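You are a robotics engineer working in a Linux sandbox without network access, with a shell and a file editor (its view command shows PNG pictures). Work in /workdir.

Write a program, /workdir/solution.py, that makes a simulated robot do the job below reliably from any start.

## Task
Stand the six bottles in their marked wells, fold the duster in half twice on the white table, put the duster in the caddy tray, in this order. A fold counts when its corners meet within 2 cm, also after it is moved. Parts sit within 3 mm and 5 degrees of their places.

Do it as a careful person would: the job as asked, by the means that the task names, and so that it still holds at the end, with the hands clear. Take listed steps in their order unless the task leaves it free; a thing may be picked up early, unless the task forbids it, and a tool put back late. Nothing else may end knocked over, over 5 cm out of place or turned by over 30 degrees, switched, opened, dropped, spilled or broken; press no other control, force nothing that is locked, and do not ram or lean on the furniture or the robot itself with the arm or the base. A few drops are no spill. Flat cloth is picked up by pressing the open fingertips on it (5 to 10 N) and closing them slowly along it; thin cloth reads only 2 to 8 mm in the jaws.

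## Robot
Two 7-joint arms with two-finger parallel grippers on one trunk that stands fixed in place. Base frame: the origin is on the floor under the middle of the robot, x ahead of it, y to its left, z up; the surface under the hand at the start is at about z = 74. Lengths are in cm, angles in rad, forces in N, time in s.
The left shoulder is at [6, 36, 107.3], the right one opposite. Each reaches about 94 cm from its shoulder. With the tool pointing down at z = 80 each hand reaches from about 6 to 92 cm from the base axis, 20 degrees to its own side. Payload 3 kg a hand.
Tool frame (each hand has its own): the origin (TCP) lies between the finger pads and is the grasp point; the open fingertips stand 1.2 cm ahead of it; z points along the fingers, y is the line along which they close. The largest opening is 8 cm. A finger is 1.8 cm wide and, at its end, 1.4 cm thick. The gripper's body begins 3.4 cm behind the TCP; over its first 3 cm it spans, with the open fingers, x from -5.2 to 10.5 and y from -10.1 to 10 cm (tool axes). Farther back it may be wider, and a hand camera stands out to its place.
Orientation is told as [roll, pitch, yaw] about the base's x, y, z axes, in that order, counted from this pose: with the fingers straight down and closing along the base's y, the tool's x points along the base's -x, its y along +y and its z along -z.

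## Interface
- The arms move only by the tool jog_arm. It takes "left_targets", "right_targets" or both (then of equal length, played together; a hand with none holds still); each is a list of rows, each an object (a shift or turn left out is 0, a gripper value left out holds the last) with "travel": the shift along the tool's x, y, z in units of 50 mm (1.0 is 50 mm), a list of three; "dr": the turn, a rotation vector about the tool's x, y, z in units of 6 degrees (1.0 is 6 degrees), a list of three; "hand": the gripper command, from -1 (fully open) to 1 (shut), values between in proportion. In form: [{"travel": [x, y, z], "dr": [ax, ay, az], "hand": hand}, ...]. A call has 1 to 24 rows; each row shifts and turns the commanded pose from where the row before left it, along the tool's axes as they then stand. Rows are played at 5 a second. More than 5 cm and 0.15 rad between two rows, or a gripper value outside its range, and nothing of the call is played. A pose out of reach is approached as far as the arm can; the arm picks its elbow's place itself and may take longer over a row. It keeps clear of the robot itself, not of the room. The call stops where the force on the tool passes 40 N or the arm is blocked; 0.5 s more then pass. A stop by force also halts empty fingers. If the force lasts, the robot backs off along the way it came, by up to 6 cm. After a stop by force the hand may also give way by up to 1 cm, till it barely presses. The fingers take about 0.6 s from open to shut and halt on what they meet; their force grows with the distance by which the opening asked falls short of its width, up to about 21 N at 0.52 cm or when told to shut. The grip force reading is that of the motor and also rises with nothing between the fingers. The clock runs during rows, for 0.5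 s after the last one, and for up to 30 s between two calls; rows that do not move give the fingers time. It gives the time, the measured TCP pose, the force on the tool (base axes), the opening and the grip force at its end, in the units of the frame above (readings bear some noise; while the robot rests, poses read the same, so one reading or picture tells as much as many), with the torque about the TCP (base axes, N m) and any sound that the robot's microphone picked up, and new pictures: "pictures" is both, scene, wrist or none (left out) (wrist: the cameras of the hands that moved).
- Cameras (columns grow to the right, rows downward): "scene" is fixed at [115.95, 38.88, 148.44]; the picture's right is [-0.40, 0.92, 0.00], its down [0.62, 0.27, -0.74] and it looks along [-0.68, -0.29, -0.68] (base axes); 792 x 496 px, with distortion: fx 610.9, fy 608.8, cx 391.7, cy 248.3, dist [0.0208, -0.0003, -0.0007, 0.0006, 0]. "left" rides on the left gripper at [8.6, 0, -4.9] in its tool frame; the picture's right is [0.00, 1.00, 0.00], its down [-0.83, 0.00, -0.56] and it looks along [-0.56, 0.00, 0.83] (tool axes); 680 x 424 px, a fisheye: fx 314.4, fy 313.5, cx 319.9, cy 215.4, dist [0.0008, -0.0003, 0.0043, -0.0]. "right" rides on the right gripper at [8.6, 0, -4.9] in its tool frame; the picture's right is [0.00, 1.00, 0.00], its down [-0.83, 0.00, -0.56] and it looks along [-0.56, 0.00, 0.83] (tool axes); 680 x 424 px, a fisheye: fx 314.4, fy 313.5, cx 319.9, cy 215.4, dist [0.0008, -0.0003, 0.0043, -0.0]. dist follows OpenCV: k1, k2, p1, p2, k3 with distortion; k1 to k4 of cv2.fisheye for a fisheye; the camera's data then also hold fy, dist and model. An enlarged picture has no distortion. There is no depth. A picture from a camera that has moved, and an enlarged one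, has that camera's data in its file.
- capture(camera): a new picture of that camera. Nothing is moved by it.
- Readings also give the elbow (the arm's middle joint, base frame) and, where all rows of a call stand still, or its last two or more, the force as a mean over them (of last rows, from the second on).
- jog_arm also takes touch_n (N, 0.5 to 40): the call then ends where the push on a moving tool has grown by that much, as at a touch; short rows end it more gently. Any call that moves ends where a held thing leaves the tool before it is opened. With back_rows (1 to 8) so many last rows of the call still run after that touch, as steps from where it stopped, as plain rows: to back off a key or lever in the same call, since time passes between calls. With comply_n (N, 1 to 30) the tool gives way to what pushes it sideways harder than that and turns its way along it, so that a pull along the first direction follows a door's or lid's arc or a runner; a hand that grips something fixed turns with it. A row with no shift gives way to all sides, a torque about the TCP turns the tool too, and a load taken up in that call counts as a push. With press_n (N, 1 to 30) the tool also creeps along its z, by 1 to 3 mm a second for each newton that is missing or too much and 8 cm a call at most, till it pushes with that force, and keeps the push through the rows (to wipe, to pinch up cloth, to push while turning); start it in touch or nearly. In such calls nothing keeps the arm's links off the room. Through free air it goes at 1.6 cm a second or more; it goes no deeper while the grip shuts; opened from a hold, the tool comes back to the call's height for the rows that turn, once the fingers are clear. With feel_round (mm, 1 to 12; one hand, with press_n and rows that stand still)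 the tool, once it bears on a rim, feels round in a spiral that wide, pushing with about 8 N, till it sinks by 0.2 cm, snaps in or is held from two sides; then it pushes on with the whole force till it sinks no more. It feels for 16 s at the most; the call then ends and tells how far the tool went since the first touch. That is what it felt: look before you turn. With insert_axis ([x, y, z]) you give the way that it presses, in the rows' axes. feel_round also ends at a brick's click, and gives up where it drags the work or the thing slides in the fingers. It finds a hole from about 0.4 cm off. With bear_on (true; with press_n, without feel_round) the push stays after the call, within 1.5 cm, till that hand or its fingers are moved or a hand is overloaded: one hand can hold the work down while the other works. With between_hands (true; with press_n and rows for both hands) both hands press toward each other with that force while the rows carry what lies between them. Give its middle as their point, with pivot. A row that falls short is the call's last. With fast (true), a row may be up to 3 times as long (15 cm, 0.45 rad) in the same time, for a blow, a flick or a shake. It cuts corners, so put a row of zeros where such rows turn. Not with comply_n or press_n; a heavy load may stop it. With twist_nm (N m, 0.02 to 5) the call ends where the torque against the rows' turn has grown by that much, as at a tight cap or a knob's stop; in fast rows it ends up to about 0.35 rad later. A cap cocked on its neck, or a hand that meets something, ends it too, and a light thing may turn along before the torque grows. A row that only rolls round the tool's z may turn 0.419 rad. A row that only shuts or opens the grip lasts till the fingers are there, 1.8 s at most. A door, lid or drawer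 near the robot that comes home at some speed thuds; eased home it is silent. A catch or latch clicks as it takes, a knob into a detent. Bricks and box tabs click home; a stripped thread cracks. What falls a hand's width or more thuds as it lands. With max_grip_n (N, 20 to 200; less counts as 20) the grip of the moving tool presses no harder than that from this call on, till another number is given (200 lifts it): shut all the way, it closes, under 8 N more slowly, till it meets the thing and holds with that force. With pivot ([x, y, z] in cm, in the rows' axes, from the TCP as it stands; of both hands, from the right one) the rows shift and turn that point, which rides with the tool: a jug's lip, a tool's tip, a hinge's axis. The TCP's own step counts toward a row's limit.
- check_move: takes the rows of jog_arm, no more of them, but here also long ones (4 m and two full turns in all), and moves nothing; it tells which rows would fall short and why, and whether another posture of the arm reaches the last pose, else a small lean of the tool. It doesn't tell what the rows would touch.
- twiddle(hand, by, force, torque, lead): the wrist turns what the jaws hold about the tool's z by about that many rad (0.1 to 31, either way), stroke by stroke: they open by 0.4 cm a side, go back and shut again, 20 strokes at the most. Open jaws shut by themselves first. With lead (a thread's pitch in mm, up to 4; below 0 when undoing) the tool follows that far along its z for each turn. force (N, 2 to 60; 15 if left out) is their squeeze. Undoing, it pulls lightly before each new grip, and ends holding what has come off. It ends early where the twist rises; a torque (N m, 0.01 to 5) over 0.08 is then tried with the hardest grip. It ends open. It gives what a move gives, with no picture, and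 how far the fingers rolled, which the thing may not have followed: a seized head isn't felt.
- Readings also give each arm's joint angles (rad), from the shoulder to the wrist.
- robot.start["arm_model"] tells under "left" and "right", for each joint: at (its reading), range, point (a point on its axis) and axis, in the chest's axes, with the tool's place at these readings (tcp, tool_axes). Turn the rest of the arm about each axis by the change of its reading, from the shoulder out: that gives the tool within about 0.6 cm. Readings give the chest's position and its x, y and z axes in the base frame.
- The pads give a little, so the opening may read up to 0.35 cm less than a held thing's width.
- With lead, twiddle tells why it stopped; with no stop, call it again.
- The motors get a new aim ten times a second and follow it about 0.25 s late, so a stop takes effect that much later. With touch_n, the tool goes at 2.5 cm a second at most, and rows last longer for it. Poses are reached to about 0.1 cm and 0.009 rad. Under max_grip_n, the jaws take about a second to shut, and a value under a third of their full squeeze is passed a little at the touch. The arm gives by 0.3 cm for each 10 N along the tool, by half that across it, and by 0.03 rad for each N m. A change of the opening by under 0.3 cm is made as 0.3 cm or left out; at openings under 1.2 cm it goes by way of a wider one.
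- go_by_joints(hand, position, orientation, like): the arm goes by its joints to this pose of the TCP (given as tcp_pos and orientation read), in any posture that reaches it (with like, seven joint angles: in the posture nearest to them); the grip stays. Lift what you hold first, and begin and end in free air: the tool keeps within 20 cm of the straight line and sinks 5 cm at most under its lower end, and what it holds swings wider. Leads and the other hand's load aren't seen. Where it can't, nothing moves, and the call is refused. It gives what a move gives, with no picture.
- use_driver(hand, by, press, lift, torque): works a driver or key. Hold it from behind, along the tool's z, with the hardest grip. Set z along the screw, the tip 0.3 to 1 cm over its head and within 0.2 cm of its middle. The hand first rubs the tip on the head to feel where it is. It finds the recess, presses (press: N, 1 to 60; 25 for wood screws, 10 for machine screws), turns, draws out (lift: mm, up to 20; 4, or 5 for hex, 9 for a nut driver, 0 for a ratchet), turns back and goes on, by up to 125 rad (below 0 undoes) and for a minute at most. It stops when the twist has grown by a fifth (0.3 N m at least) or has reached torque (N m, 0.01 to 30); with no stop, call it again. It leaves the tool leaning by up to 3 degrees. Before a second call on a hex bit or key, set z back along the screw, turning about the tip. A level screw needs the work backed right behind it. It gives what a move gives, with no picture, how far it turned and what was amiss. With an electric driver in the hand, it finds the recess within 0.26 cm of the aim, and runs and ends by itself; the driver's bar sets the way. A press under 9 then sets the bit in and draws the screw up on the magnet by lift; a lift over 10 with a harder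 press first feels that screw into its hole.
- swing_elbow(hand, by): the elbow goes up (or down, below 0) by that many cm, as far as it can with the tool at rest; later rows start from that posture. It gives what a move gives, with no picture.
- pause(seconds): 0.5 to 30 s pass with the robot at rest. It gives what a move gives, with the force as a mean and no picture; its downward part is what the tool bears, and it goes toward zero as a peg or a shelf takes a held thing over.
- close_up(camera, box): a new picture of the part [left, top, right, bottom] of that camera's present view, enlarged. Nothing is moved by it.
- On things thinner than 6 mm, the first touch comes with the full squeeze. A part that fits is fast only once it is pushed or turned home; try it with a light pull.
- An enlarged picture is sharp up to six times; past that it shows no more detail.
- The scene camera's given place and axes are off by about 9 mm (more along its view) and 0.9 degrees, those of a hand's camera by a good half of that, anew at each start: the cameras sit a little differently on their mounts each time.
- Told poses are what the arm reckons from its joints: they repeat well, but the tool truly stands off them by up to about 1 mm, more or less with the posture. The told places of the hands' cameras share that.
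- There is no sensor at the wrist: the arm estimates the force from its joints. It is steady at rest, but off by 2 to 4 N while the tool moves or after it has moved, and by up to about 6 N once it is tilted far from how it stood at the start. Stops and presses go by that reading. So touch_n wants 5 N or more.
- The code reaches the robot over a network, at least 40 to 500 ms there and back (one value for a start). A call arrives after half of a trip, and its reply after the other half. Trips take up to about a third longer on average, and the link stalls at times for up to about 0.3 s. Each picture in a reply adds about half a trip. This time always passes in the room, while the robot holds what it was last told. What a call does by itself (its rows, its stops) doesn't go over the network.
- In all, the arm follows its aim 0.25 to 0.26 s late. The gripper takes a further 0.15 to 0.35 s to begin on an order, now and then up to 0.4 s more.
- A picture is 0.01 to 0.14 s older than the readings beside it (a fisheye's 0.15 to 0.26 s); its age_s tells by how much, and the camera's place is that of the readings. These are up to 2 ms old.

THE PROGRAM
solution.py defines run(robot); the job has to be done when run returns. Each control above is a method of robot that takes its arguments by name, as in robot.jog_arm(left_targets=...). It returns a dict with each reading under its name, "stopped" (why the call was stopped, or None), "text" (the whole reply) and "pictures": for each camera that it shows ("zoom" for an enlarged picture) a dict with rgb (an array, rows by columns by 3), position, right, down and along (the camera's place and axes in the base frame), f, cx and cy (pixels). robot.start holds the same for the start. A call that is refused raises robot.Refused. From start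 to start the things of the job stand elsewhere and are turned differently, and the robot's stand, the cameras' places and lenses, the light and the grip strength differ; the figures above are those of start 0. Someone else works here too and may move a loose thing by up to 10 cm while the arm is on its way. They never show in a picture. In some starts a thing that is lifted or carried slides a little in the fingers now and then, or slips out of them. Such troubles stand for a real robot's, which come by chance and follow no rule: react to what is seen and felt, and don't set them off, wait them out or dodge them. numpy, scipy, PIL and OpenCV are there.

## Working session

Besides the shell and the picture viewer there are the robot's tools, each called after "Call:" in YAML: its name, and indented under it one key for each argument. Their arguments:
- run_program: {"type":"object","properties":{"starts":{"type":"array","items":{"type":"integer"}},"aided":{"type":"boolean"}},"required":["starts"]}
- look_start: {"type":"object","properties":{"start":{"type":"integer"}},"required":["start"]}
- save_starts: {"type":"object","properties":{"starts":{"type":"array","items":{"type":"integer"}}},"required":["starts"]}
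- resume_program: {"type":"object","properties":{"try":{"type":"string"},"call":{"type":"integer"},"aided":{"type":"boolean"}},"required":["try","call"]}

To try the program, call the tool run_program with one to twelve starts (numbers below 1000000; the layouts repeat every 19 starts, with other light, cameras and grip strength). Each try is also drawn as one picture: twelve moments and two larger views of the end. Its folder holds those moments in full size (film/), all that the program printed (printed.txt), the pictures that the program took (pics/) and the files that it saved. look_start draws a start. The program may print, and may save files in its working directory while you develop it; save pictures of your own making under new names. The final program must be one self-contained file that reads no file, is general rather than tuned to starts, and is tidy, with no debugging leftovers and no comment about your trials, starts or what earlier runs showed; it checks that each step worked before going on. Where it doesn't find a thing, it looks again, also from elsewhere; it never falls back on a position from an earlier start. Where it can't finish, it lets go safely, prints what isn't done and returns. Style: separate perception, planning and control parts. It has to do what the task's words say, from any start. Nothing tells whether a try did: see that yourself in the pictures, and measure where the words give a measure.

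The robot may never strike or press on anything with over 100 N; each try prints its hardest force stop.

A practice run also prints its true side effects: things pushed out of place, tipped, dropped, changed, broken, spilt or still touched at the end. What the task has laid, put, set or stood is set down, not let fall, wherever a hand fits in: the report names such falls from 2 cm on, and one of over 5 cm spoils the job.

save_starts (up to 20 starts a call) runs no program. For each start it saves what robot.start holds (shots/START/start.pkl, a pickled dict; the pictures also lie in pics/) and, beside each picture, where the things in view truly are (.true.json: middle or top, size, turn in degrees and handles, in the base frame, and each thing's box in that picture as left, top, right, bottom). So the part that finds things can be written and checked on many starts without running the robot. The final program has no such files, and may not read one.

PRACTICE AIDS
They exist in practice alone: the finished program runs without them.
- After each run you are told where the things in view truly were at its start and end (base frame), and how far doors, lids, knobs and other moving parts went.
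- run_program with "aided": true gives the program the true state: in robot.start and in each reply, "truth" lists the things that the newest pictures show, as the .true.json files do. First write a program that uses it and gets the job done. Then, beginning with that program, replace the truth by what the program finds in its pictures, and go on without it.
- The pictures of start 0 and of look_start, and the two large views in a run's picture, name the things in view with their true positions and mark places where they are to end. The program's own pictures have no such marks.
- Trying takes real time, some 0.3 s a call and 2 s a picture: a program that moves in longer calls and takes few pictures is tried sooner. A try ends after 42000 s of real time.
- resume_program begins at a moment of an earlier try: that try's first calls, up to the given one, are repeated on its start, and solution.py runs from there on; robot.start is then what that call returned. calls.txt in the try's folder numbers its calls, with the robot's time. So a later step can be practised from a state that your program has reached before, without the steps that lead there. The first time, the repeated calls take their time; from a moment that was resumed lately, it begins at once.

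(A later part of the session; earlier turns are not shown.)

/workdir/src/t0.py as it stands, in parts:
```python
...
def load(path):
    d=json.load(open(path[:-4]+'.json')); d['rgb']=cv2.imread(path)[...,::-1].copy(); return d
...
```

View /workdir/tmp/a.png

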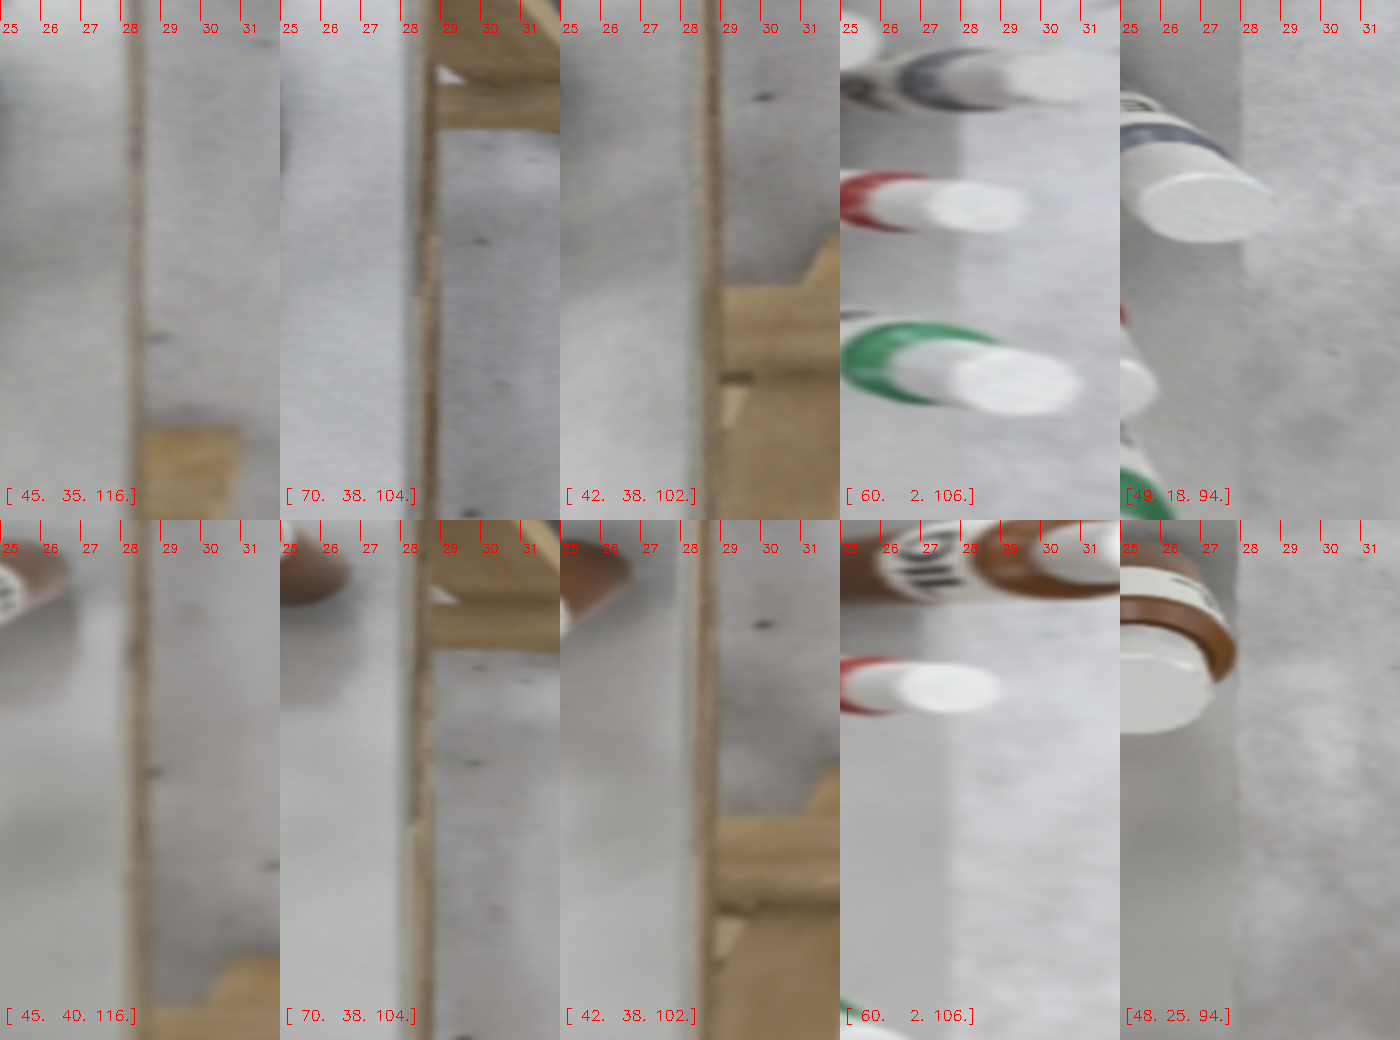

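```bash
cd /workdir/src; cat > a_head.py <<'E'
"""Stand six bottles in a caddy, fold a duster twice and lay it in the caddy's tray.

Lengths are in cm and angles in rad, in the robot's base frame. All looking is done
with the left hand's camera, whose mounting is first calibrated on the caddy's wells.
"""
import math
from collections import namedtuple

import cv2
import numpy as np
from scipy.optimize import least_squares
from scipy.spatial.transform import Rotation

# ======================================================================================
# The things and the hand
# ======================================================================================

NOMINAL_TABLE = 74.0
PLYWOOD_DEPTH = 1.9  # of the middle of the brown band in the table's side

# Each bottle has a well of its own width, marked with its name and colour.
Kind = namedtuple("Kind", "name radius height hue well_offset")
KINDS = (
    Kind("oil", 1.80, 8.6, 24, 10.2),
    Kind("cleaner", 1.60, 8.6, 142, 5.6),
    Kind("navy paint", 1.45, 7.6, 228, 1.3),
    Kind("grey paint", 1.30, 7.6, None, -2.8),
    Kind("stain", 1.20, 8.1, 0, -6.8),
    Kind("glue", 1.05, 8.6, 44, -10.7),
)
TALLEST = max(kind.height for kind in KINDS)
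# How far below a bottle's top its bands end.
CAP, SHOULDER, LABEL_TOP, LABEL_FOOT = 1.6, 2.0, 2.4, 4.85

CADDY_HALF = np.array([13.2, 13.3])
CADDY_HEIGHT, CADDY_FLOOR = 3.0, 0.6
WELL_ROW, WELL_PLAY = 10.5, 0.06
TRAY_MIDDLE, TRAY_HALF = -2.4, np.array([12.4, 10.0])

DUSTER_SIDE, DUSTER_HUE = 29.7, 210

FINGERTIP = 1.2
CAMERA_PLACE, CAMERA_PITCH = np.array([8.6, 0.0, -4.9]), 0.594

# ======================================================================================
# Geometry
# ======================================================================================

AHEAD, LEFT, UP = np.eye(3)
QUARTER = math.pi / 2
FINGERS_DOWN = np.diag([-1.0, 1.0, -1.0])

Pose = namedtuple("Pose", "place axes")
Bottle = namedtuple("Bottle", "kind top axis")  # the axis points from the foot to the top


def length(vector):
    return np.linalg.norm(vector, axis=-1)


def unit(vector):
    return vector / np.maximum(length(vector), 1e-9)[..., None]


def ramp(value, low, high):
    return np.clip((value - low) / (high - low), 0, 1)


def turn(rotation_vector):
    return Rotation.from_rotvec(rotation_vector).as_matrix()


def turn_between(axes, other):
    """The rotation vector, in the first axes, that leads to the other axes."""
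    return Rotation.from_matrix(axes.T @ other).as_rotvec()


def righting(axis):
    """The smallest rotation that makes an axis point up."""
    return turn(unit(np.cross(axis, UP)) * math.acos(np.clip(axis[2], -1, 1)))


def heading(vector):
    return math.atan2(vector[1], vector[0])


def direction(angle):
    return np.stack([np.cos(angle), np.sin(angle), 0 * angle], -1)


def circle(count):
    return direction(np.arange(count) * 2 * math.pi / count)


def at_height(points, z):
    flat = np.asarray(points, float)[..., :2]
    return np.concatenate([flat, np.full_like(flat[..., :1], z)], -1)


def grid(xs, ys, z):
    return at_height(np.stack(np.meshgrid(xs, ys, indexing="ij"), -1), z)


def hand_axes(yaw=0.0, lean=0.0, toward=0.0):
    """Fingers down, turned by yaw, then leaned so that they point toward a heading."""
    return turn(lean * direction(toward - QUARTER)) @ turn(yaw * UP) @ FINGERS_DOWN


def shifted(pose, shift):
    return Pose(pose.place + shift, pose.axes)


def cap_radius(kind):
    return min(1.2, kind.radius - 0.2)


def foot_of(bottle):
    return bottle.top - bottle.kind.height * bottle.axis


def carried(bottle, pose, to):
    """Where a bottle gets to when the hand that holds it goes to another pose."""
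    rotation = to.axes @ pose.axes.T
    return Bottle(bottle.kind, to.place + rotation @ (bottle.top - pose.place),
                  rotation @ bottle.axis)


class Caddy(namedtuple("Caddy", "x y yaw rim")):
    def point(self, along, across):
        """A point at the rim's height; the wells lie toward positive across."""
        return np.array([self.x, self.y, self.rim]) + turn(self.yaw * UP) @ [along, across, 0]

    def local(self, points):
        return ((points - self.point(0, 0)) @ turn(self.yaw * UP))[..., :2]

    def well(self, kind):
        return self.point(kind.well_offset, WELL_ROW)

    def seated(self, kind):
        floor = self.well(kind) - (CADDY_HEIGHT - CADDY_FLOOR) * UP
        return Bottle(kind, floor + kind.height * UP, UP)


E
cat > b_see.py <<'E'
# ======================================================================================
# Perception
# ======================================================================================

class Camera:
    """The geometry of a fisheye picture; mount is the camera's shift and turn on the hand."""

    def __init__(self, picture, mount):
        axes = np.array([picture[key] for key in ("right", "down", "along")], float).T
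        axes = Rotation.from_matrix(axes).as_matrix()
        self.place = np.array(picture["position"], float) + axes @ mount[:3]
        self.axes = axes @ turn(mount[3:])
        self.focal = np.array([picture["f"], picture["fy"]])
        self.centre = np.array([picture["cx"], picture["cy"]])
        self.bend = np.r_[picture["dist"][3::-1], 1.0]

    def project(self, points):
        local = (points - self.place) @ self.axes
        aside = np.maximum(length(local[..., :2]), 1e-9)
        angle = np.arctan2(aside, local[..., 2])
        scale = angle * np.polyval(self.bend, angle ** 2) / aside
        return local[..., :2] * scale[..., None] * self.focal + self.centre

    def on_plane(self, pixels, z):
        flat = (pixels - self.centre) / self.focal
        bent = angle = length(flat)[..., None]
        for _ in range(6):
            angle = bent / np.polyval(self.bend, angle ** 2)
        rays = np.concatenate([unit(flat) * np.sin(angle), np.cos(angle)], -1) @ self.axes.T
        return self.place + rays * (z - self.place[2]) / rays[..., 2:]


class View(Camera):
    """A picture with its colours balanced so that the table is about (1, 1, 1)."""

    def __init__(self, picture, mount):
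        super().__init__(picture, mount)
        self.picture = picture
        rgb = cv2.GaussianBlur(picture["rgb"].astype(np.float32), (0, 0), 0.7) + 1
        neutral = rgb[(rgb.min(-1) > 0.82 * rgb.max(-1)) & (rgb.min(-1) > 70)]
        white = np.median(neutral, axis=0) if len(neutral) > 500 else np.full(3, 160)
        self.rgb = rgb / white.astype(np.float32)
        self.hue, self.saturation, self.value = cv2.split(cv2.cvtColor(self.rgb, cv2.COLOR_RGB2HSV))
        self.red, _, blue = cv2.split(self.rgb)
        self.pale = self.rgb.min(-1)
        self.brown = (self.red - blue) / (self.red + blue)

    def read(self, image, points):
        return read_pixels(image, self.project(points))

    def hue_error(self, hue):
        return abs((self.hue - hue + 180) % 360 - 180)


def read_pixels(image, pixels):
    """Values at a two-dimensional array of pixels; NaN outside the picture."""
    pixels = pixels.astype(np.float32)
    return cv2.remap(image, pixels[..., 0], pixels[..., 1], cv2.INTER_LINEAR,
                     borderValue=(np.nan,) * 3)


def find_steps(image, pixels, normals, reach):
    """The shift along each normal to the strongest step up in brightness, and its strength."""
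    shifts = np.arange(-reach - 1.5, reach + 1.6, 0.5)
    values = read_pixels(image, pixels[:, None] + normals[:, None] * shifts[:, None])
    level = (values[:, 4:] + values[:, :-4]).max(1, keepdims=True)
    rise = np.nan_to_num((values[:, 4:] - values[:, :-4]) / level)
    best = 1 + rise[:, 1:-1].argmax(1)
    before, peak, after = (rise[np.arange(len(best)), best + i] for i in (-1, 0, 1))
    between = (before - after) / np.minimum(before - 2 * peak + after, -1e-6)
    strength = peak * ((peak >= before) & (peak >= after))
    return shifts[2 + best] + 0.25 * np.clip(between, -2, 2), strength


def fit_edges(view, image, model, guess, spread, reaches):
    """Fit a model's parameters, which may stray from the guess by about spread, to a picture.

    The model gives points on edges, the edges' directions and their brighter sides.
    Returns the parameters and which of the points were seen where they belong.
    """
    guess, spread = np.array(guess, float), np.array(spread, float)
    fit = guess.copy()
    for reach in reaches:
        points, along, bright = model(fit)
        pixels = view.project(points)
        normals = unit(view.project(points + 0.01 * along) - pixels)[:, ::-1] * [1, -1]

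        def moved_by(other):
            return ((view.project(other) - pixels) * normals).sum(-1)

        normals *= np.sign(moved_by(points + 0.01 * bright))[:, None]
        shifts, strength = find_steps(image, pixels, normals, reach)
        slope = np.stack([1e3 * moved_by(model(fit + 1e-3 * nudge)[0])
                          for nudge in np.diag(spread)], -1)
        trust = (strength > 0.03) * np.minimum(strength / 0.1, 1)
        step = np.zeros(len(fit))
        for scale in (reach, reach / 2, 0.7, 0.5, 0.5):
            weighted = slope.T * trust / (1 + ((shifts - slope @ step) / scale) ** 2) ** 2
            step = np.linalg.solve(weighted @ slope + np.eye(len(fit)),
                                   weighted @ shifts + (guess - fit) / spread)
        fit += step * spread
    return fit, (trust > 0) & (abs(shifts - slope @ step) < 0.8)


def well_rims(centres, kinds):
    out = circle(40)
    points = [centre + (kind.radius + WELL_PLAY) * out for centre, kind in zip(centres, kinds)]
    out = np.tile(out, (len(kinds), 1))
    return np.vstack(points), np.cross(UP, out), out


def fit_well(view, kind, guess):
    """The middle of a well's rim near the guess, or None."""
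    fit, seen = fit_edges(view, view.red, lambda xy: well_rims([np.r_[xy, guess[2]]], [kind]),
                          guess[:2], [1, 1], (12, 8, 4, 2, 2))
    return np.r_[fit, guess[2]] if seen.mean() > 0.6 else None


def find_caddy(view, rim, empty):
    """The caddy, found by its wooden bar and the rims of the empty wells, or None."""
    cell, middle = 0.25, np.array([45.0, 10.0, 0.0])
    span = np.arange(-45, 45, cell)
    wood = (ramp(view.brown, 0.05, 0.15) * np.minimum(view.red, 1.3)).astype(np.float32)
    top = np.nan_to_num(view.read(wood, middle + grid(span, span, rim)))
    xs, ys = np.arange(-15, 15.01, cell), np.arange(-3, 5.3, cell)
    x, y, _ = grid(xs, ys, 0).transpose(2, 0, 1)
    bar = ((abs(x) < CADDY_HALF[0]) & (y < CADDY_HALF[1] - WELL_ROW)).astype(np.float32)
    for kind in KINDS:
        bar[np.hypot(x - kind.well_offset, y) < kind.radius] = 0.3
    scores, guesses = [], []
    for degrees in range(0, 360, 3):
        warp = cv2.getRotationMatrix2D((45 / cell, 45 / cell), -degrees, 1)
        match = cv2.matchTemplate(cv2.warpAffine(top, warp, top.shape), bar - bar.mean(), cv2.TM_CCORR)
        _, score, _, (column, row) = cv2.minMaxLoc(match)
        yaw = math.radians(degrees)
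        centre = middle + turn(yaw * UP) @ [span[row] - xs[0], span[column] - ys[0] - WELL_ROW, 0]
        scores.append(score)
        guesses.append([centre[0], centre[1], yaw, rim])
    scores = np.array(scores)
    peaks = (scores >= np.roll(scores, 1)) & (scores >= np.roll(scores, -1))

    def rims(fit):
        return well_rims([Caddy(*fit).well(kind) for kind in empty], empty)

    spread = [1, 1, 0.1, 0.5] if len(empty) > 2 else [1, 1, 0.01, 0.05]
    fits = [fit_edges(view, view.red, rims, guesses[i], spread, (7, 4, 2, 2))
            for i in np.argsort(-scores * peaks)[:6]]
    fit, seen = max(fits, key=lambda pair: pair[1].mean())
    return Caddy(*fit) if seen.mean() > 0.7 else None


def calibrate(pictures, caddy):
    """The camera's mounting and the caddy that best explain the wells in several pictures."""
    def sightings_in(picture):
        view = View(picture, mount)
        rough = find_caddy(view, caddy.rim, KINDS)
        if rough is None or length(rough.point(0, 0) - caddy.point(0, 0)) > 2.5:
            return []
        wells = [(kind, fit_well(view, kind, rough.well(kind))) for kind in KINDS]
        return [(kind, view.project(well)) for kind, well in wells if well is not None]

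    def misfit(fit):
        guess, errors = Caddy(*fit[6:]), [fit[:3] / 0.4, fit[3:6] / 0.007]
        for picture, seen in sightings:
            spots = Camera(picture, fit[:6]).on_plane(np.array([at for _, at in seen]), guess.rim)
            errors.append((spots - [guess.well(kind) for kind, _ in seen]).ravel() / 0.03)
        return np.concatenate(errors)

    mount = np.zeros(6)
    sightings = [(picture, sightings_in(picture)) for picture in pictures]
    sightings = [(picture, seen) for picture, seen in sightings if len(seen) >= 4]
    if len(sightings) < len(pictures) - 1:
        return None
    result = least_squares(misfit, np.r_[mount, caddy], loss="soft_l1", x_scale="jac")
    return (result.x[:6], Caddy(*result.x[6:])) if np.std(result.fun) < 1.5 else None


def find_table_edge(view, table, inside):
    """The y of the table's left edge, from its plywood side seen from outside, or None."""
    xs, ys = view.place[0] + np.arange(-15, 15, 0.25), np.arange(inside, view.place[1] - 2, 0.05)
    if len(ys) < 40:
        return None
    brown = np.median(np.nan_to_num(view.read(view.brown, grid(xs, ys, table - PLYWOOD_DEPTH))), 0)
    ridge = brown[12:-12] - np.maximum(brown[:-24], brown[24:])
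    return ys[12 + ridge.argmax()] if ridge.max() > 0.04 else None


def bottle_colours(view, kind):
    """Three maps: paleness, being white, and having this bottle's colour."""
    if kind.hue is None:
        coloured = ramp(view.saturation, 0.3, 0.2)
    else:
        coloured = ramp(view.hue_error(kind.hue), 14, 7) * ramp(view.saturation, 0.15, 0.35)
    return np.dstack([view.pale, ramp(view.saturation, 0.35, 0.2), coloured]).astype(np.float32)


def bottle_likeness(view, colours, kind, tops, axis):
    """How well a bottle with its top at each of these points would match, from 0 to 1."""
    def band(depth, radius, angles):
        front = view.place - tops
        front = unit(front - (front @ axis)[:, None] * axis)[:, None]
        angles = np.array(angles)[:, None]
        out = np.cos(angles) * front + np.sin(angles) * np.cross(axis, front)
        return np.nan_to_num(view.read(colours, tops[:, None] - depth * axis + radius * out))

    def contrast(white, dark):
        step = ramp(1 - dark[..., 0] / np.maximum(white[..., 0], 0.3), 0.05, 0.3)
        return (step * white[..., 1] * dark[..., 2]).mean(1)

    if len(tops) > 30000:
        return np.concatenate([bottle_likeness(view, colours, kind, part, axis)
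                               for part in np.array_split(tops, 2)])
    likeness = np.zeros(len(tops))
    cap, neck = cap_radius(kind), (kind.radius + cap_radius(kind)) / 2 + 0.1
    hopeful = contrast(band(0.8, cap, [0]), band(SHOULDER - 0.1, neck, [0])) > 0.1
    if hopeful.any():
        tops, angles = tops[hopeful], [-0.8, -0.3, 0.3, 0.8]
        shoulder = band(SHOULDER - 0.1, neck, angles)
        body = band(LABEL_FOOT + 0.6, kind.radius, [-0.6, -0.2, 0.2, 0.6])
        likeness[hopeful] = np.sqrt(contrast(band(LABEL_FOOT - 0.45, kind.radius, angles), body)
                                    * contrast(band(LABEL_TOP + 0.45, kind.radius, angles), shoulder)
                                    * contrast(band(1.0, cap, angles), shoulder)
                                    * contrast(band(0.0, 0.5, [0, 1.6, 3.1, 4.7]), shoulder))
    return likeness


def bottle_rings(view, bottle):
    """The near halves of the three sharp edges that run round a bottle."""
    kind, top, axis = bottle
    front = view.place - top
    front = unit(front - (front @ axis) * axis)
    angles = np.linspace(-1.15, 1.15, 21)[:, None]
    out = np.cos(angles) * front + np.sin(angles) * np.cross(axis, front)
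    points = [top - LABEL_FOOT * axis + kind.radius * out, top - LABEL_TOP * axis + kind.radius * out,
              top - CAP * axis + cap_radius(kind) * out]
    bright = [axis + 0 * out, -axis + 0 * out, axis - out]
    return np.vstack(points), np.tile(np.cross(axis, out), (3, 1)), np.vstack(bright)


def fit_bottle(view, bottle, shifts, turns=(), reaches=(5, 3, 2, 2)):
    """A bottle fitted to a picture within these shifts and turns, and the share of it seen."""
    freedom = np.array([[*shift, 0, 0, 0] for shift in shifts] + [[0, 0, 0, *by] for by in turns])

    def placed(fit):
        shift, by = np.split(fit @ freedom, 2)
        axis = turn(by) @ bottle.axis
        return Bottle(bottle.kind, bottle.top + shift + SHOULDER * (axis - bottle.axis), axis)

    fit, seen = fit_edges(view, view.pale, lambda fit: bottle_rings(view, placed(fit)),
                          np.zeros(len(freedom)), np.ones(len(freedom)), reaches)
    return placed(fit), seen.mean()


def find_standing(views, kind, floor, xs, ys):
    """The bottle of this kind that stands within a region, or None."""
    tops = grid(xs, ys, floor + kind.height).reshape(-1, 3)
    likeness = np.array([bottle_likeness(view, bottle_colours(view, kind), kind, tops, UP)
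                         for view in views])
    total, found = likeness.sum(0), []
    for _ in range(4):
        best = total.argmax()
        if total[best] < 0.4:
            break
        fits = [fit_bottle(view, Bottle(kind, tops[best], UP), [AHEAD, LEFT]) for view in views]
        bottle, seen = max(fits, key=lambda pair: pair[1])
        if seen > 0.6:
            found.append((total[best] * seen, bottle))
        total[length(tops - tops[best]) < 1.5] = 0
    return max(found, key=lambda pair: pair[0])[1] if found else None


def find_held(view, expected, hand):
    """The bottle in the fingers, in which it may have slid or swung, or None."""
    across, closing, along = hand.axes.T
    colours, kind, guesses = bottle_colours(view, expected.kind), expected.kind, []
    slides = grid(np.arange(-1.2, 1.21, 0.1), np.arange(-1.5, 2.01, 0.1), 0).reshape(-1, 3)
    for swing in np.arange(-0.6, 0.61, 0.05):
        pivoted = carried(expected, hand, Pose(hand.place, turn(swing * closing) @ hand.axes))
        tops = pivoted.top + slides @ [across, along, closing]
        likeness = bottle_likeness(view, colours, kind, tops, pivoted.axis)
        best = (likeness - 0.02 * length(slides)).argmax()
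        guesses.append((likeness[best] - 0.1 * abs(swing), Bottle(kind, tops[best], pivoted.axis)))
    guesses.sort(key=lambda pair: -pair[0])
    fits = [fit_bottle(view, guess, [across, along, 0.2 * closing], [0.2 * closing, 0.01 * across],
                       (10, 6, 4, 2, 2)) for guess in [expected] + [pair[1] for pair in guesses[:6]]]
    bottle, seen = max(fits, key=lambda pair: pair[1])
    return bottle if seen > 0.6 else None


E
cat > c_plan.py <<'E'
# ======================================================================================
# Planning
# ======================================================================================

GRIP_DEPTH = 1.8  # of the grasp point below a bottle's top
FINGER_ROOM = 0.7  # between an open finger and the bottle


class Reach:
    """Tells how many cm an arm has to spare in a pose."""

    def __init__(self, start, hand):
        model = start["arm_model"][hand]
        shoulder, elbow, wrist = np.array(model["point"], float)[[0, 3, 4]]
        self.shoulder = np.array(start["chest position"]) + shoulder
        self.arm = length(elbow - shoulder) + length(wrist - elbow)
        self.along, self.aside = self.split(model["tcp"] - wrist, np.array(model["tool_axes"][2]))

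    @staticmethod
    def split(vector, axis):
        return vector @ axis, length(np.cross(vector, axis))

    def spare(self, pose):
        along, aside = self.split(pose.place - self.shoulder, pose.axes[:, 2])
        return self.arm - math.hypot(along - self.along, aside - self.aside)


def viewpoint(eye, yaw, pitch=CAMERA_PITCH):
    """The pose that puts the camera at eye, looking along yaw and pitch up from straight down."""
    axes = hand_axes(yaw, pitch - CAMERA_PITCH, yaw)
    return Pose(np.array(eye, float) - axes @ CAMERA_PLACE, axes)


def surface_points(bottle):
    kind, top, axis = bottle
    out = circle(16) @ righting(axis)
    depths = np.r_[0, 0.8, np.arange(SHOULDER, kind.height + 0.1, 0.8)]
    return np.vstack([top - depth * axis + out * (cap_radius(kind) if depth < CAP else kind.radius)
                      for depth in depths])


def hand_clearance(pose, opening, points):
    """The least distance from these points to the fingers and the gripper's body."""
    if not len(points):
        return math.inf
    local = (points - pose.place) @ pose.axes
    local[:, 1] = abs(local[:, 1])
    pad = opening / 2
    boxes = (([-0.9, pad, -0.8], [0.9, pad + 1.5, FINGERTIP]),
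             ([-1.1, pad, -3.4], [1.1, pad + 2.7, -0.8]),
             ([-5.2, 0, -25], [10.5, 10.1, -3.4]))
    return min(length(local - np.clip(local, low, high)).min() for low, high in boxes)


def opening_for(kind):
    return 2 * (kind.radius + FINGER_ROOM)


def plan_grasp(bottle, obstacles, reach):
    """The cost and pose of the best grasp of a standing bottle, or None."""
    outward, options = heading(bottle.top - reach.shoulder), []
    for lean in (0.0, 0.3, 0.45, 0.6, 0.75):
        place = bottle.top - (GRIP_DEPTH + lean) * UP
        yaws = [outward, outward - math.pi] if lean else np.radians(np.arange(-120, 61, 15))
        for yaw in yaws:
            pose = Pose(place, hand_axes(yaw, lean, outward))
            spare, room = reach.spare(pose), hand_clearance(pose, opening_for(bottle.kind), obstacles)
            if spare > 0.3 and room > 0.15:
                cost = (10 * max(0.55 - room, 0) + 0.3 * abs(yaw) + 4 * max(1.2 - spare, 0)
                        + (2 + 3 * lean if lean else 0))
                options.append((cost, pose))
    return min(options, key=lambda option: option[0], default=None)


def holding_upright(bottle, hand, foot, yaw=None):
    """The pose that stands a held bottle on a point, turned to this yaw if one is given."""
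    axes = righting(bottle.axis) @ hand.axes
    if yaw is not None:
        axes = turn((yaw + QUARTER - heading(axes[:, 1])) * UP) @ axes
    return Pose(foot - foot_of(carried(bottle, hand, Pose(np.zeros(3), axes))), axes)


E
cat > d_ctl.py <<'E'
# ======================================================================================
# Control
# ======================================================================================

class Setback(Exception):
    """A step did not work; the caller may look again and repeat it."""


class Arms:
    """Moves the hands through poses and keeps the newest readings."""

    def __init__(self, robot):
        self.robot, self.state = robot, robot.start

    def pose(self, hand="left"):
        axes = Rotation.from_euler("xyz", self.state[hand + "_orientation"]).as_matrix()
        return Pose(np.array(self.state[hand + "_tcp_pos"], float), axes @ FINGERS_DOWN)

    def gap(self, hand="left"):
        return self.state[hand + "_finger_gap"]

    def play(self, rows, **options):
        """Play rows for each hand; returns why that was stopped, or None."""
        for first in range(0, max(map(len, rows.values())), 24):
            targets = {hand + "_targets": own[first:first + 24] for hand, own in rows.items()}
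            self.state = self.robot.jog_arm(**targets, **options)
            if self.state["stopped"]:
                break
        return self.state["stopped"]

    def rows(self, paths, step, opening):
        """Rows that take the hands through their poses together, by step cm at most."""
        rows, now = {hand: [] for hand in paths}, {hand: self.pose(hand) for hand in paths}
        grip = {} if opening is None else {"hand": 1 - opening / 4}
        for goals in zip(*paths.values()):
            legs = {hand: (goal.place - now[hand].place, turn_between(now[hand].axes, goal.axes))
                    for hand, goal in zip(paths, goals)}
            count = max(int(max(length(shift) / step, length(by) / 0.14)) + 1
                        for shift, by in legs.values())
            for hand, (shift, by) in legs.items():
                rows[hand] += [{"travel": (shift @ now[hand].axes @ turn(by * i / count) / count / 5).tolist(),
                                "dr": (np.degrees(by) / count / 6).tolist(), **grip}
                               for i in range(count)]
            now = dict(zip(paths, goals))
        return rows

    def follow(self, paths, step=4.5, opening=None):
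        """Take hands through poses and make sure that they arrive."""
        for _ in range(3):
            stopped = self.play(self.rows(paths, step, opening))
            if stopped and "left the tool" not in stopped:
                raise Setback("a move was stopped: " + stopped)
            missed = [max(length(self.pose(hand).place - path[-1].place),
                          10 * length(turn_between(self.pose(hand).axes, path[-1].axes)))
                      for hand, path in paths.items()]
            if max(missed) < 0.5:
                return
            if stopped:
                raise Setback("the hand lost what it held")
            paths = {hand: path[-1:] for hand, path in paths.items()}
        raise Setback("a pose was out of reach")

    def move(self, *path, hand="left", **options):
        self.follow({hand: path}, **options)

    def settle(self, pose):
        """Take out the last fraction of a millimetre."""
        for _ in range(3):
            if length(self.pose().place - pose.place) < 0.025:
                break
            self.play({"left": self.rows({"left": [pose]}, 1.0, None)["left"] + [{}]})

    def feel(self, pose, step, force=6):
        """Move gently; tells whether something was touched."""
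        return bool(self.play(self.rows({"left": [pose]}, step, None), touch_n=force))

    def grip(self, opening, hands=("left",)):
        self.play({hand: [{"hand": 1 - opening / 4}] for hand in hands})

    def rise(self, z, hand="left"):
        pose = self.pose(hand)
        if pose.place[2] < z - 0.3:
            self.move(Pose(at_height(pose.place, z), pose.axes), hand=hand)

    def travel(self, pose, z, **options):
        """Go to a pose, no lower than z on the way."""
        now = self.pose()
        path = [Pose(at_height(end.place, z), end.axes) for end in (now, pose) if end.place[2] < z - 0.1]
        first, last = yaw_of(now.axes), yaw_of(pose.axes)
        if abs(last - first) > 2.5:
            halfway = at_height((now.place + pose.place) / 2, max(z, now.place[2], pose.place[2]))
            path.insert(int(now.place[2] < z - 0.1), Pose(halfway, hand_axes((first + last) / 2)))
        self.move(*path, pose, **options)

    def picture(self):
        self.state = self.robot.jog_arm(left_targets=[{}] * 3, pictures="wrist")
        return self.state["pictures"]["left"]


def yaw_of(axes):
    """The hand's yaw, within the range through which the left wrist can turn."""
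    upright = righting(-axes[:, 2]) @ axes
    return (heading(-upright[:, 0]) + 4.1) % (2 * math.pi) - 4.1


class Workplace:
    """What is known of the table and the things on it, and the looks that keep it fresh."""

    def __init__(self, arms):
        self.arms, self.reach = arms, Reach(arms.state, "left")
        self.mount, self.table = np.zeros(6), NOMINAL_TABLE
        self.caddy = self.edge = None
        self.loose, self.seated = {}, set()

    @property
    def over_bottles(self):
        return self.table + CADDY_FLOOR + TALLEST + FINGERTIP + 2

    def unseated(self):
        return [kind for kind in KINDS if kind not in self.seated]

    def obstacles(self, but=None):
        bottles = [*self.loose.values(), *map(self.caddy.seated, self.seated)]
        return np.vstack([np.zeros((0, 3))] + [surface_points(b) for b in bottles if b.kind != but])

    def look(self, pose=None):
        if pose is not None:
            self.arms.travel(pose, self.over_bottles + 5)
        return View(self.arms.picture(), self.mount)

    def locate_caddy(self):
        rim = self.table + CADDY_HEIGHT
        for x, y in ((45, 32), (42, 15), (45, 45), (60, 25)):
            view = self.look(viewpoint([x, y, rim + 38], -QUARTER, 0.45))
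            caddy = find_caddy(view, rim, self.unseated())
            if caddy is not None:
                self.caddy = caddy._replace(rim=rim)
                return view
        raise Setback("the caddy was not found")

    def calibrate(self):
        pictures = [self.locate_caddy().picture]
        wells = self.caddy.point(0, WELL_ROW)
        for eye, yaw in (((14, 0, 21), -math.pi), ((0, 12, 21), -QUARTER), ((-12, 0, 21), 0.0)):
            pictures.append(self.look(viewpoint(wells + eye, yaw)).picture)
        result = calibrate(pictures, self.caddy)
        if result is None:
            raise Setback("the views of the wells do not agree")
        self.mount, self.caddy = result
        self.table = self.caddy.rim - CADDY_HEIGHT

    def survey(self):
        """Look along the table's left side for its edge and for the loose bottles."""
        side = self.caddy.point(0, WELL_ROW)[1] + 24 if self.edge is None else self.edge + 10
        xs, ys, views = np.arange(18, 102, 0.2), np.arange(side - 55, side - 5, 0.2), []
        for away, yaw, places in ((0, -QUARTER, (38, 57, 75)), (-22, 0.0, (25, 50))):
            views += [self.look(viewpoint([x, side + away, self.table + 28], yaw)) for x in places]
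            edges = [find_table_edge(view, self.table, side - 20) for view in views[:3]]
            edges = [edge for edge in edges if edge is not None]
            self.edge = float(np.median(edges)) if edges else self.edge
            found = {kind: find_standing(views, kind, self.table, xs, ys) for kind in self.unseated()}
            self.loose = {kind: bottle for kind, bottle in found.items() if bottle is not None}
            if len(self.loose) == len(found):
                break
        if self.edge is None:
            raise Setback("the table's edge was not found")


class BottleWork:
    def __init__(self, arms, place):
        self.arms, self.place = arms, place

    def choose(self):
        """The loose bottle that is best taken next, and its grasp."""
        place, options = self.place, []
        for kind, bottle in place.loose.items():
            grasp = plan_grasp(bottle, place.obstacles(but=kind), place.reach)
            if grasp is not None:
                options.append((grasp[0] + 0.02 * bottle.top[0], kind, grasp[1]))
        if not options:
            raise Setback("no bottle can be grasped")
        return min(options, key=lambda option: option[0])[1:]

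    def sight(self, kind, grasp):
        """Look at a bottle and its neighbours from just above; returns the corrected grasp."""
        arms, place = self.arms, self.place
        hover = shifted(grasp, -6.5 * grasp.axes[:, 2])
        arms.travel(hover, place.over_bottles + 10 * length(grasp.axes[:2, 2]), opening=opening_for(kind))
        view, before = place.look(), place.loose[kind].top
        xs, ys = (np.arange(-12, 12, 0.15) + middle for middle in before[:2])
        bottle = find_standing([view], kind, place.table, xs[70:90], ys[70:90])
        if bottle is None:
            raise Setback(f"the {kind.name} bottle is no longer where it was")
        place.loose[kind] = bottle
        for other in set(place.loose) - {kind}:
            neighbour = find_standing([view], other, place.table, xs, ys)
            if neighbour is not None and other.hue is not None:
                place.loose[other] = neighbour
        grasp = shifted(grasp, bottle.top - before)
        if hand_clearance(grasp, opening_for(kind), place.obstacles(but=kind)) < 0.1:
            raise Setback(f"something is in the way of the {kind.name} bottle")
        return grasp

    def check_grip(self, kind):
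        if not -0.45 < self.arms.gap() - 2 * kind.radius < 0.1:
            raise Setback(f"the {kind.name} bottle is not in the fingers")

    def take(self, kind, grasp):
        """Grasp a standing bottle; returns it as it then stands in the fingers."""
        arms, place = self.arms, self.place
        arms.move(shifted(grasp, -4.2 * grasp.axes[:, 2]))
        if arms.feel(grasp, 0.5, force=8):
            raise Setback(f"the hand met something on its way to the {kind.name} bottle")
        arms.grip(0)
        self.check_grip(kind)
        bottle, seen = fit_bottle(place.look(), place.loose[kind], [AHEAD, LEFT], reaches=(10, 5, 2, 2))
        standing = place.loose.pop(kind)
        return bottle if seen > 0.5 else standing

    def inspect(self, bottle, hand):
        """Look at the held bottle; returns the view, the bottle and the hand's pose."""
        self.check_grip(bottle.kind)
        view, now = self.place.look(), self.arms.pose()
        expected = carried(bottle, hand, now)
        seen = find_held(view, expected, now)
        if seen is None:
            raise Setback(f"the {bottle.kind.name} bottle is not seen in the fingers")
        slid = length(foot_of(seen) - foot_of(expected)) + length(seen.top - expected.top) > 0.4
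        return view, seen if slid else expected, now

    def set_down(self, bottle, hand, foot):
        """Stand the held bottle on a point and let go."""
        arms = self.arms
        seat = holding_upright(bottle, hand, foot)
        arms.move(shifted(seat, 0.5 * UP), step=1.5)
        if not arms.feel(shifted(seat, -0.5 * UP), 0.15):
            raise Setback(f"the {bottle.kind.name} bottle met no table")
        arms.grip(opening_for(bottle.kind))
        arms.move(shifted(seat, -6.5 * seat.axes[:, 2]), step=2)
        self.place.loose[bottle.kind] = Bottle(bottle.kind, foot + bottle.kind.height * UP, UP)

    def bring_nearer(self, bottle):
        """Move a bottle that was taken with a leaning hand to where an upright hand reaches it."""
        arms, place, hand = self.arms, self.place, self.arms.pose()
        spot = np.array([72, place.edge - 5, place.table])
        arms.move(shifted(hand, 1.5 * UP), holding_upright(bottle, hand, spot + 1.5 * UP), step=2)
        _, bottle, hand = self.inspect(bottle, hand)
        self.set_down(bottle, hand, spot)

    def insert(self, bottle):
        """Carry the held bottle to its well and stand it there."""
        arms, place, kind, hand = self.arms, self.place, bottle.kind, self.arms.pose()
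        lift = (TALLEST + CADDY_FLOOR - CADDY_HEIGHT + 1.3) * UP
        for _ in range(5):
            yaw, well = place.caddy.yaw, place.caddy.well(kind)
            lookout = holding_upright(bottle, hand, well + lift + 5.5 * direction(yaw), yaw)
            arms.travel(lookout, lookout.place[2])
            view, bottle, hand = self.inspect(bottle, hand)
            well = fit_well(view, kind, well)
            if well is None:
                place.locate_caddy()
                continue
            rim = holding_upright(bottle, hand, well, yaw)
            arms.move(shifted(rim, lift), shifted(rim, 0.7 * UP), step=3)
            arms.settle(shifted(rim, 0.7 * UP))
            self.check_grip(kind)
            seat = shifted(rim, (CADDY_FLOOR - CADDY_HEIGHT) * UP)
            touched = arms.feel(shifted(seat, -0.6 * UP), 0.2)
            if touched and arms.pose().place[2] < seat.place[2] + 0.8:
                arms.grip(opening_for(kind))
                arms.rise(place.over_bottles)
                place.seated.add(kind)
                return
        raise Setback(f"the {kind.name} bottle does not go into its well")

    def run(self):
        place = self.place
        place.survey()
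        for _ in range(20):
            if not place.unseated():
                return
            try:
                kind, grasp = self.choose()
                grasp = self.sight(kind, grasp)
                bottle = self.take(kind, grasp)
                if grasp.axes[2, 2] > -0.99:
                    self.bring_nearer(bottle)
                else:
                    self.insert(bottle)
            except Setback as setback:
                print("Looking again:", setback)
                self.arms.grip(5)
                place.survey()


def run(robot):
    arms = Arms(robot)
    place = Workplace(arms)
    arms.rise(112, "right")
    arms.move(Pose(np.array([45.0, -38.0, 114.0]), hand_axes()), hand="right")
    place.calibrate()
    BottleWork(arms, place).run()
E
cat > z_debug.py <<'E'


# ---- development hooks
np.set_printoptions(precision=2, suppress=True, linewidth=160)
NAMES=dict(zip(KINDS,['wood oil bottle','door cleaner bottle','navy paint bottle','grey paint bottle','cherry stain bottle','wood glue bottle']))
G={'truth':{},'n':0,'arms':None}
def _truth(reply):
    t=reply.get('truth') or []
    if isinstance(t,dict): t=t['things']
    return {x['name']:x for x in t}
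def _wrap(owner,name,after):
    f=getattr(owner,name) if not isinstance(owner,dict) else owner[name]
    def g(*a,**k):
        r=f(*a,**k); after(r,*a,**k); return r
    if isinstance(owner,dict): owner[name]=g
    else: setattr(owner,name,g)
def _t(): return f"[{G['arms'].state['time_s']:.0f}]"
_wrap(Arms,'__init__',lambda r,s,robot:G.update(arms=s))
_wrap(Arms,'picture',lambda r,s:G['truth'].update(_truth(s.state)))
_wrap(Arms,'play',lambda r,s,rows,**k:r and print(_t(),'  stop',r[:90],s.pose().place,s.state['left_force'],s.gap()))
def _err(b):
    t=G['truth'].get(NAMES[b.kind])
    return '' if t is None else f"err {(b.top+foot_of(b))/2-t['centre']} tilt {t.get('tilt')}"
_wrap(Workplace,'calibrate',lambda r,s:print(_t(),'mount',s.mount[:3],s.mount[3:]*100,np.array(s.caddy),G['truth'].get('care caddy',{}).get('centre')))
def _survey(r,s):
    print(_t(),'survey edge',s.edge,s.arms.state['left_joint angles'])
    for b in s.loose.values(): print('   ',b.kind.name,b.top,_err(b))
_wrap(Workplace,'survey',_survey)
_wrap(BottleWork,'sight',lambda r,s,k,g:print(_t(),'sight',k.name,r.place,'yaw',round(yaw_of(r.axes),2),'z',r.axes[:,2],_err(s.place.loose[k])))
_wrap(BottleWork,'take',lambda r,s,k,g:print(_t(),'took',k.name,(r.top-s.arms.pose().place)@s.arms.pose().axes,s.arms.gap(),_err(r),s.arms.state['left_joint angles']))
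def _held(r,view,e,hand):
    if r is not None: print(_t(),'held dtop',(r.top-e.top)@hand.axes,'dfoot',(foot_of(r)-foot_of(e))@hand.axes,_err(r),G['arms'].gap())
_wrap(globals(),'find_held',_held)
_wrap(Arms,'feel',lambda r,s,p,*a,**k:print(_t(),'  feel',r,s.pose().place-p.place))
_wrap(BottleWork,'insert',lambda r,s,b:print(_t(),'seated',b.kind.name))
E
cat > build.sh <<'E'
cd /workdir/src; cat a_head.py b_see.py c_plan.py d_ctl.py "$@" > ../solution.py; python -m py_compile ../solution.py
E
sh build.sh z_debug.py; grep -rh "STOP" ../runs/*/printed.txt | sort | uniq -c | sort -rn | head -20; grep -rh "held thing" ../runs/*/calls.txt | head -3
cat > t6.py <<'E'
import sys,glob,time,pickle; sys.path.insert(0,'/workdir'); from solution import *
from t0 import load
for run,st in (('030_start7',7),('030_start11',11)):
    pics=[load(f) for f in sorted(glob.glob(f'../runs/{run}/pics/*left.png'))[1:]]
    t=time.time(); c=find_caddy(View(pics[0],np.zeros(6)),77,KINDS); m,c=calibrate([pics[i] for i in (0,3,4,5)],c); print(m,np.array(c),np.load(f'../tmp/mount_{run}.npy'),time.time()-t)
    vs=[View(p,m) for p in pics[:3]]; print([find_table_edge(v,c.rim-3,c.y+14) for v in vs])
    for k in KINDS: print(find_standing(vs,k,c.rim-3,np.arange(18,102,.2),np.arange(-20,30,.2)))
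    print(time.time()-t)
s=pickle.load(open('../shots/0/start.pkl','rb')); r=Reach(s,'left'); print(vars(r))
for x in (80,84,88,92): print(plan_grasp(Bottle(KINDS[1],np.array([x,19,82.6]),UP),np.zeros((0,3)),r))
E
python t6.py
```

```text
      5 STOP stopped in row 10 (left hand): the force on the tool changed by as much as was asked; the commanded pose now lies on the row's line, as far along as the tool got
      1 STOP stopped in row 9 (left hand): the force on the tool passed its limit a
      1 STOP stopped in row 9 (left hand): the force on the tool changed by as much as was asked; the commanded pose now lies on the row's line, as far along as the tool got
      1 STOP stopped in row 7 (left hand): the held thing left the tool; the comman
      1 STOP stopped in row 6 (right hand): the force on the tool changed by as muc
      1 STOP stopped in row 6 (left hand): the held thing left the tool; the comman
      1 STOP stopped in row 6 (left hand): the force on the tool changed by as much as was asked; the commanded pose now lies on the row's line, as far along as the tool got
      1 STOP stopped in row 6 (left hand): the force on the tool changed by as much
      1 STOP stopped in row 5 (left hand): the held thing left the tool; the comman
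[-0.42 -0.1   0.26 -0.01  0.01  0.  ] [39.53 -1.61  0.   76.98] [-0.37 -0.13  0.27 -0.01  0.01  0.01] 1.52653169631958
[np.float64(23.142003156721945), np.float64(23.142003156721945), np.float64(23.142003156721945)]
Bottle(kind=Kind(name='oil', radius=1.8, height=8.6, hue=24, well_offset=10.2), top=array([57.22, 13.47, 82.58]), axis=array([0., 0., 1.]))
Bottle(kind=Kind(name='cleaner', radius=1.6, height=8.6, hue=142, well_offset=5.6), top=array([69.79, 17.15, 82.58]), axis=array([0., 0., 1.]))
Bottle(kind=Kind(name='navy paint', radius=1.45, height=7.6, hue=228, well_offset=1.3), top=array([42.8 , 16.64, 81.58]), axis=array([0., 0., 1.]))
Bottle(kind=Kind(name='grey paint', radius=1.3, height=7.6, hue=None, well_offset=-2.8), top=array([58.42, 18.81, 81.58]), axis=array([0., 0., 1.]))
Bottle(kind=Kind(name='stain', radius=1.2, height=8.1, hue=0, well_offset=-6.8), top=array([63.39, 16.85, 82.08]), axis=array([0., 0., 1.]))
Bottle(kind=Kind(name='glue', radius=1.05, height=8.6, hue=44, well_offset=-10.7), top=array([48.18, 19.2 , 82.58]), axis=array([0., 0., 1.]))
2.9079601764678955
[-0.3   0.23 -0.38 -0.    0.    0.  ] [39.51 -6.74  0.   76.95] [-0.27  0.22 -0.39 -0.    0.    0.01] 1.4253535270690918
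[np.float64(18.007558021796843), np.float64(17.957558021796842), np.float64(18.007558021796843)]
Bottle(kind=Kind(name='oil', radius=1.8, height=8.6, hue=24, well_offset=10.2), top=array([56.65, 15.08, 82.55]), axis=array([0., 0., 1.]))
Bottle(kind=Kind(name='cleaner', radius=1.6, height=8.6, hue=142, well_offset=5.6), top=array([75.66,  9.35, 82.55]), axis=array([0., 0., 1.]))
Bottle(kind=Kind(name='navy paint', radius=1.45, height=7.6, hue=228, well_offset=1.3), top=array([40.82, 12.93, 81.55]), axis=array([0., 0., 1.]))
Bottle(kind=Kind(name='grey paint', radius=1.3, height=7.6, hue=None, well_offset=-2.8), top=array([88.5 ,  8.8 , 81.55]), axis=array([0., 0., 1.]))
Bottle(kind=Kind(name='stain', radius=1.2, height=8.1, hue=0, well_offset=-6.8), top=array([61.96, 11.42, 82.05]), axis=array([0., 0., 1.]))
Bottle(kind=Kind(name='glue', radius=1.05, height=8.6, hue=44, well_offset=-10.7), top=array([49.04,  9.89, 82.55]), axis=array([0., 0., 1.]))
2.7636029720306396
{'shoulder': array([  6.01,  36.01, 107.29]), 'arm': np.float64(71.93559170116032), 'along': np.float64(20.692821), 'aside': np.float64(8.798080744675454)}
(np.float64(0.0), Pose(place=array([80. , 19. , 80.8]), axes=array([[-1.,  0.,  0.],
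       [ 0.,  1.,  0.],
       [ 0.,  0., -1.]])))
(np.float64(2.103811058559063), Pose(place=array([84. , 19. , 80.8]), axes=array([[-1.,  0.,  0.],
       [ 0.,  1.,  0.],
       [ 0.,  0., -1.]])))
(2.9613687154600035, Pose(place=array([88. , 19. , 80.5]), axes=array([[-0.94,  0.2 ,  0.29],
       [ 0.19,  0.98, -0.06],
       [-0.3 ,  0.  , -0.96]])))
(3.858587739942977, Pose(place=array([92. , 19. , 80.2]), axes=array([[-0.81,  0.19,  0.55],
       [ 0.16,  0.98, -0.11],
       [-0.56,  0.  , -0.83]])))
```

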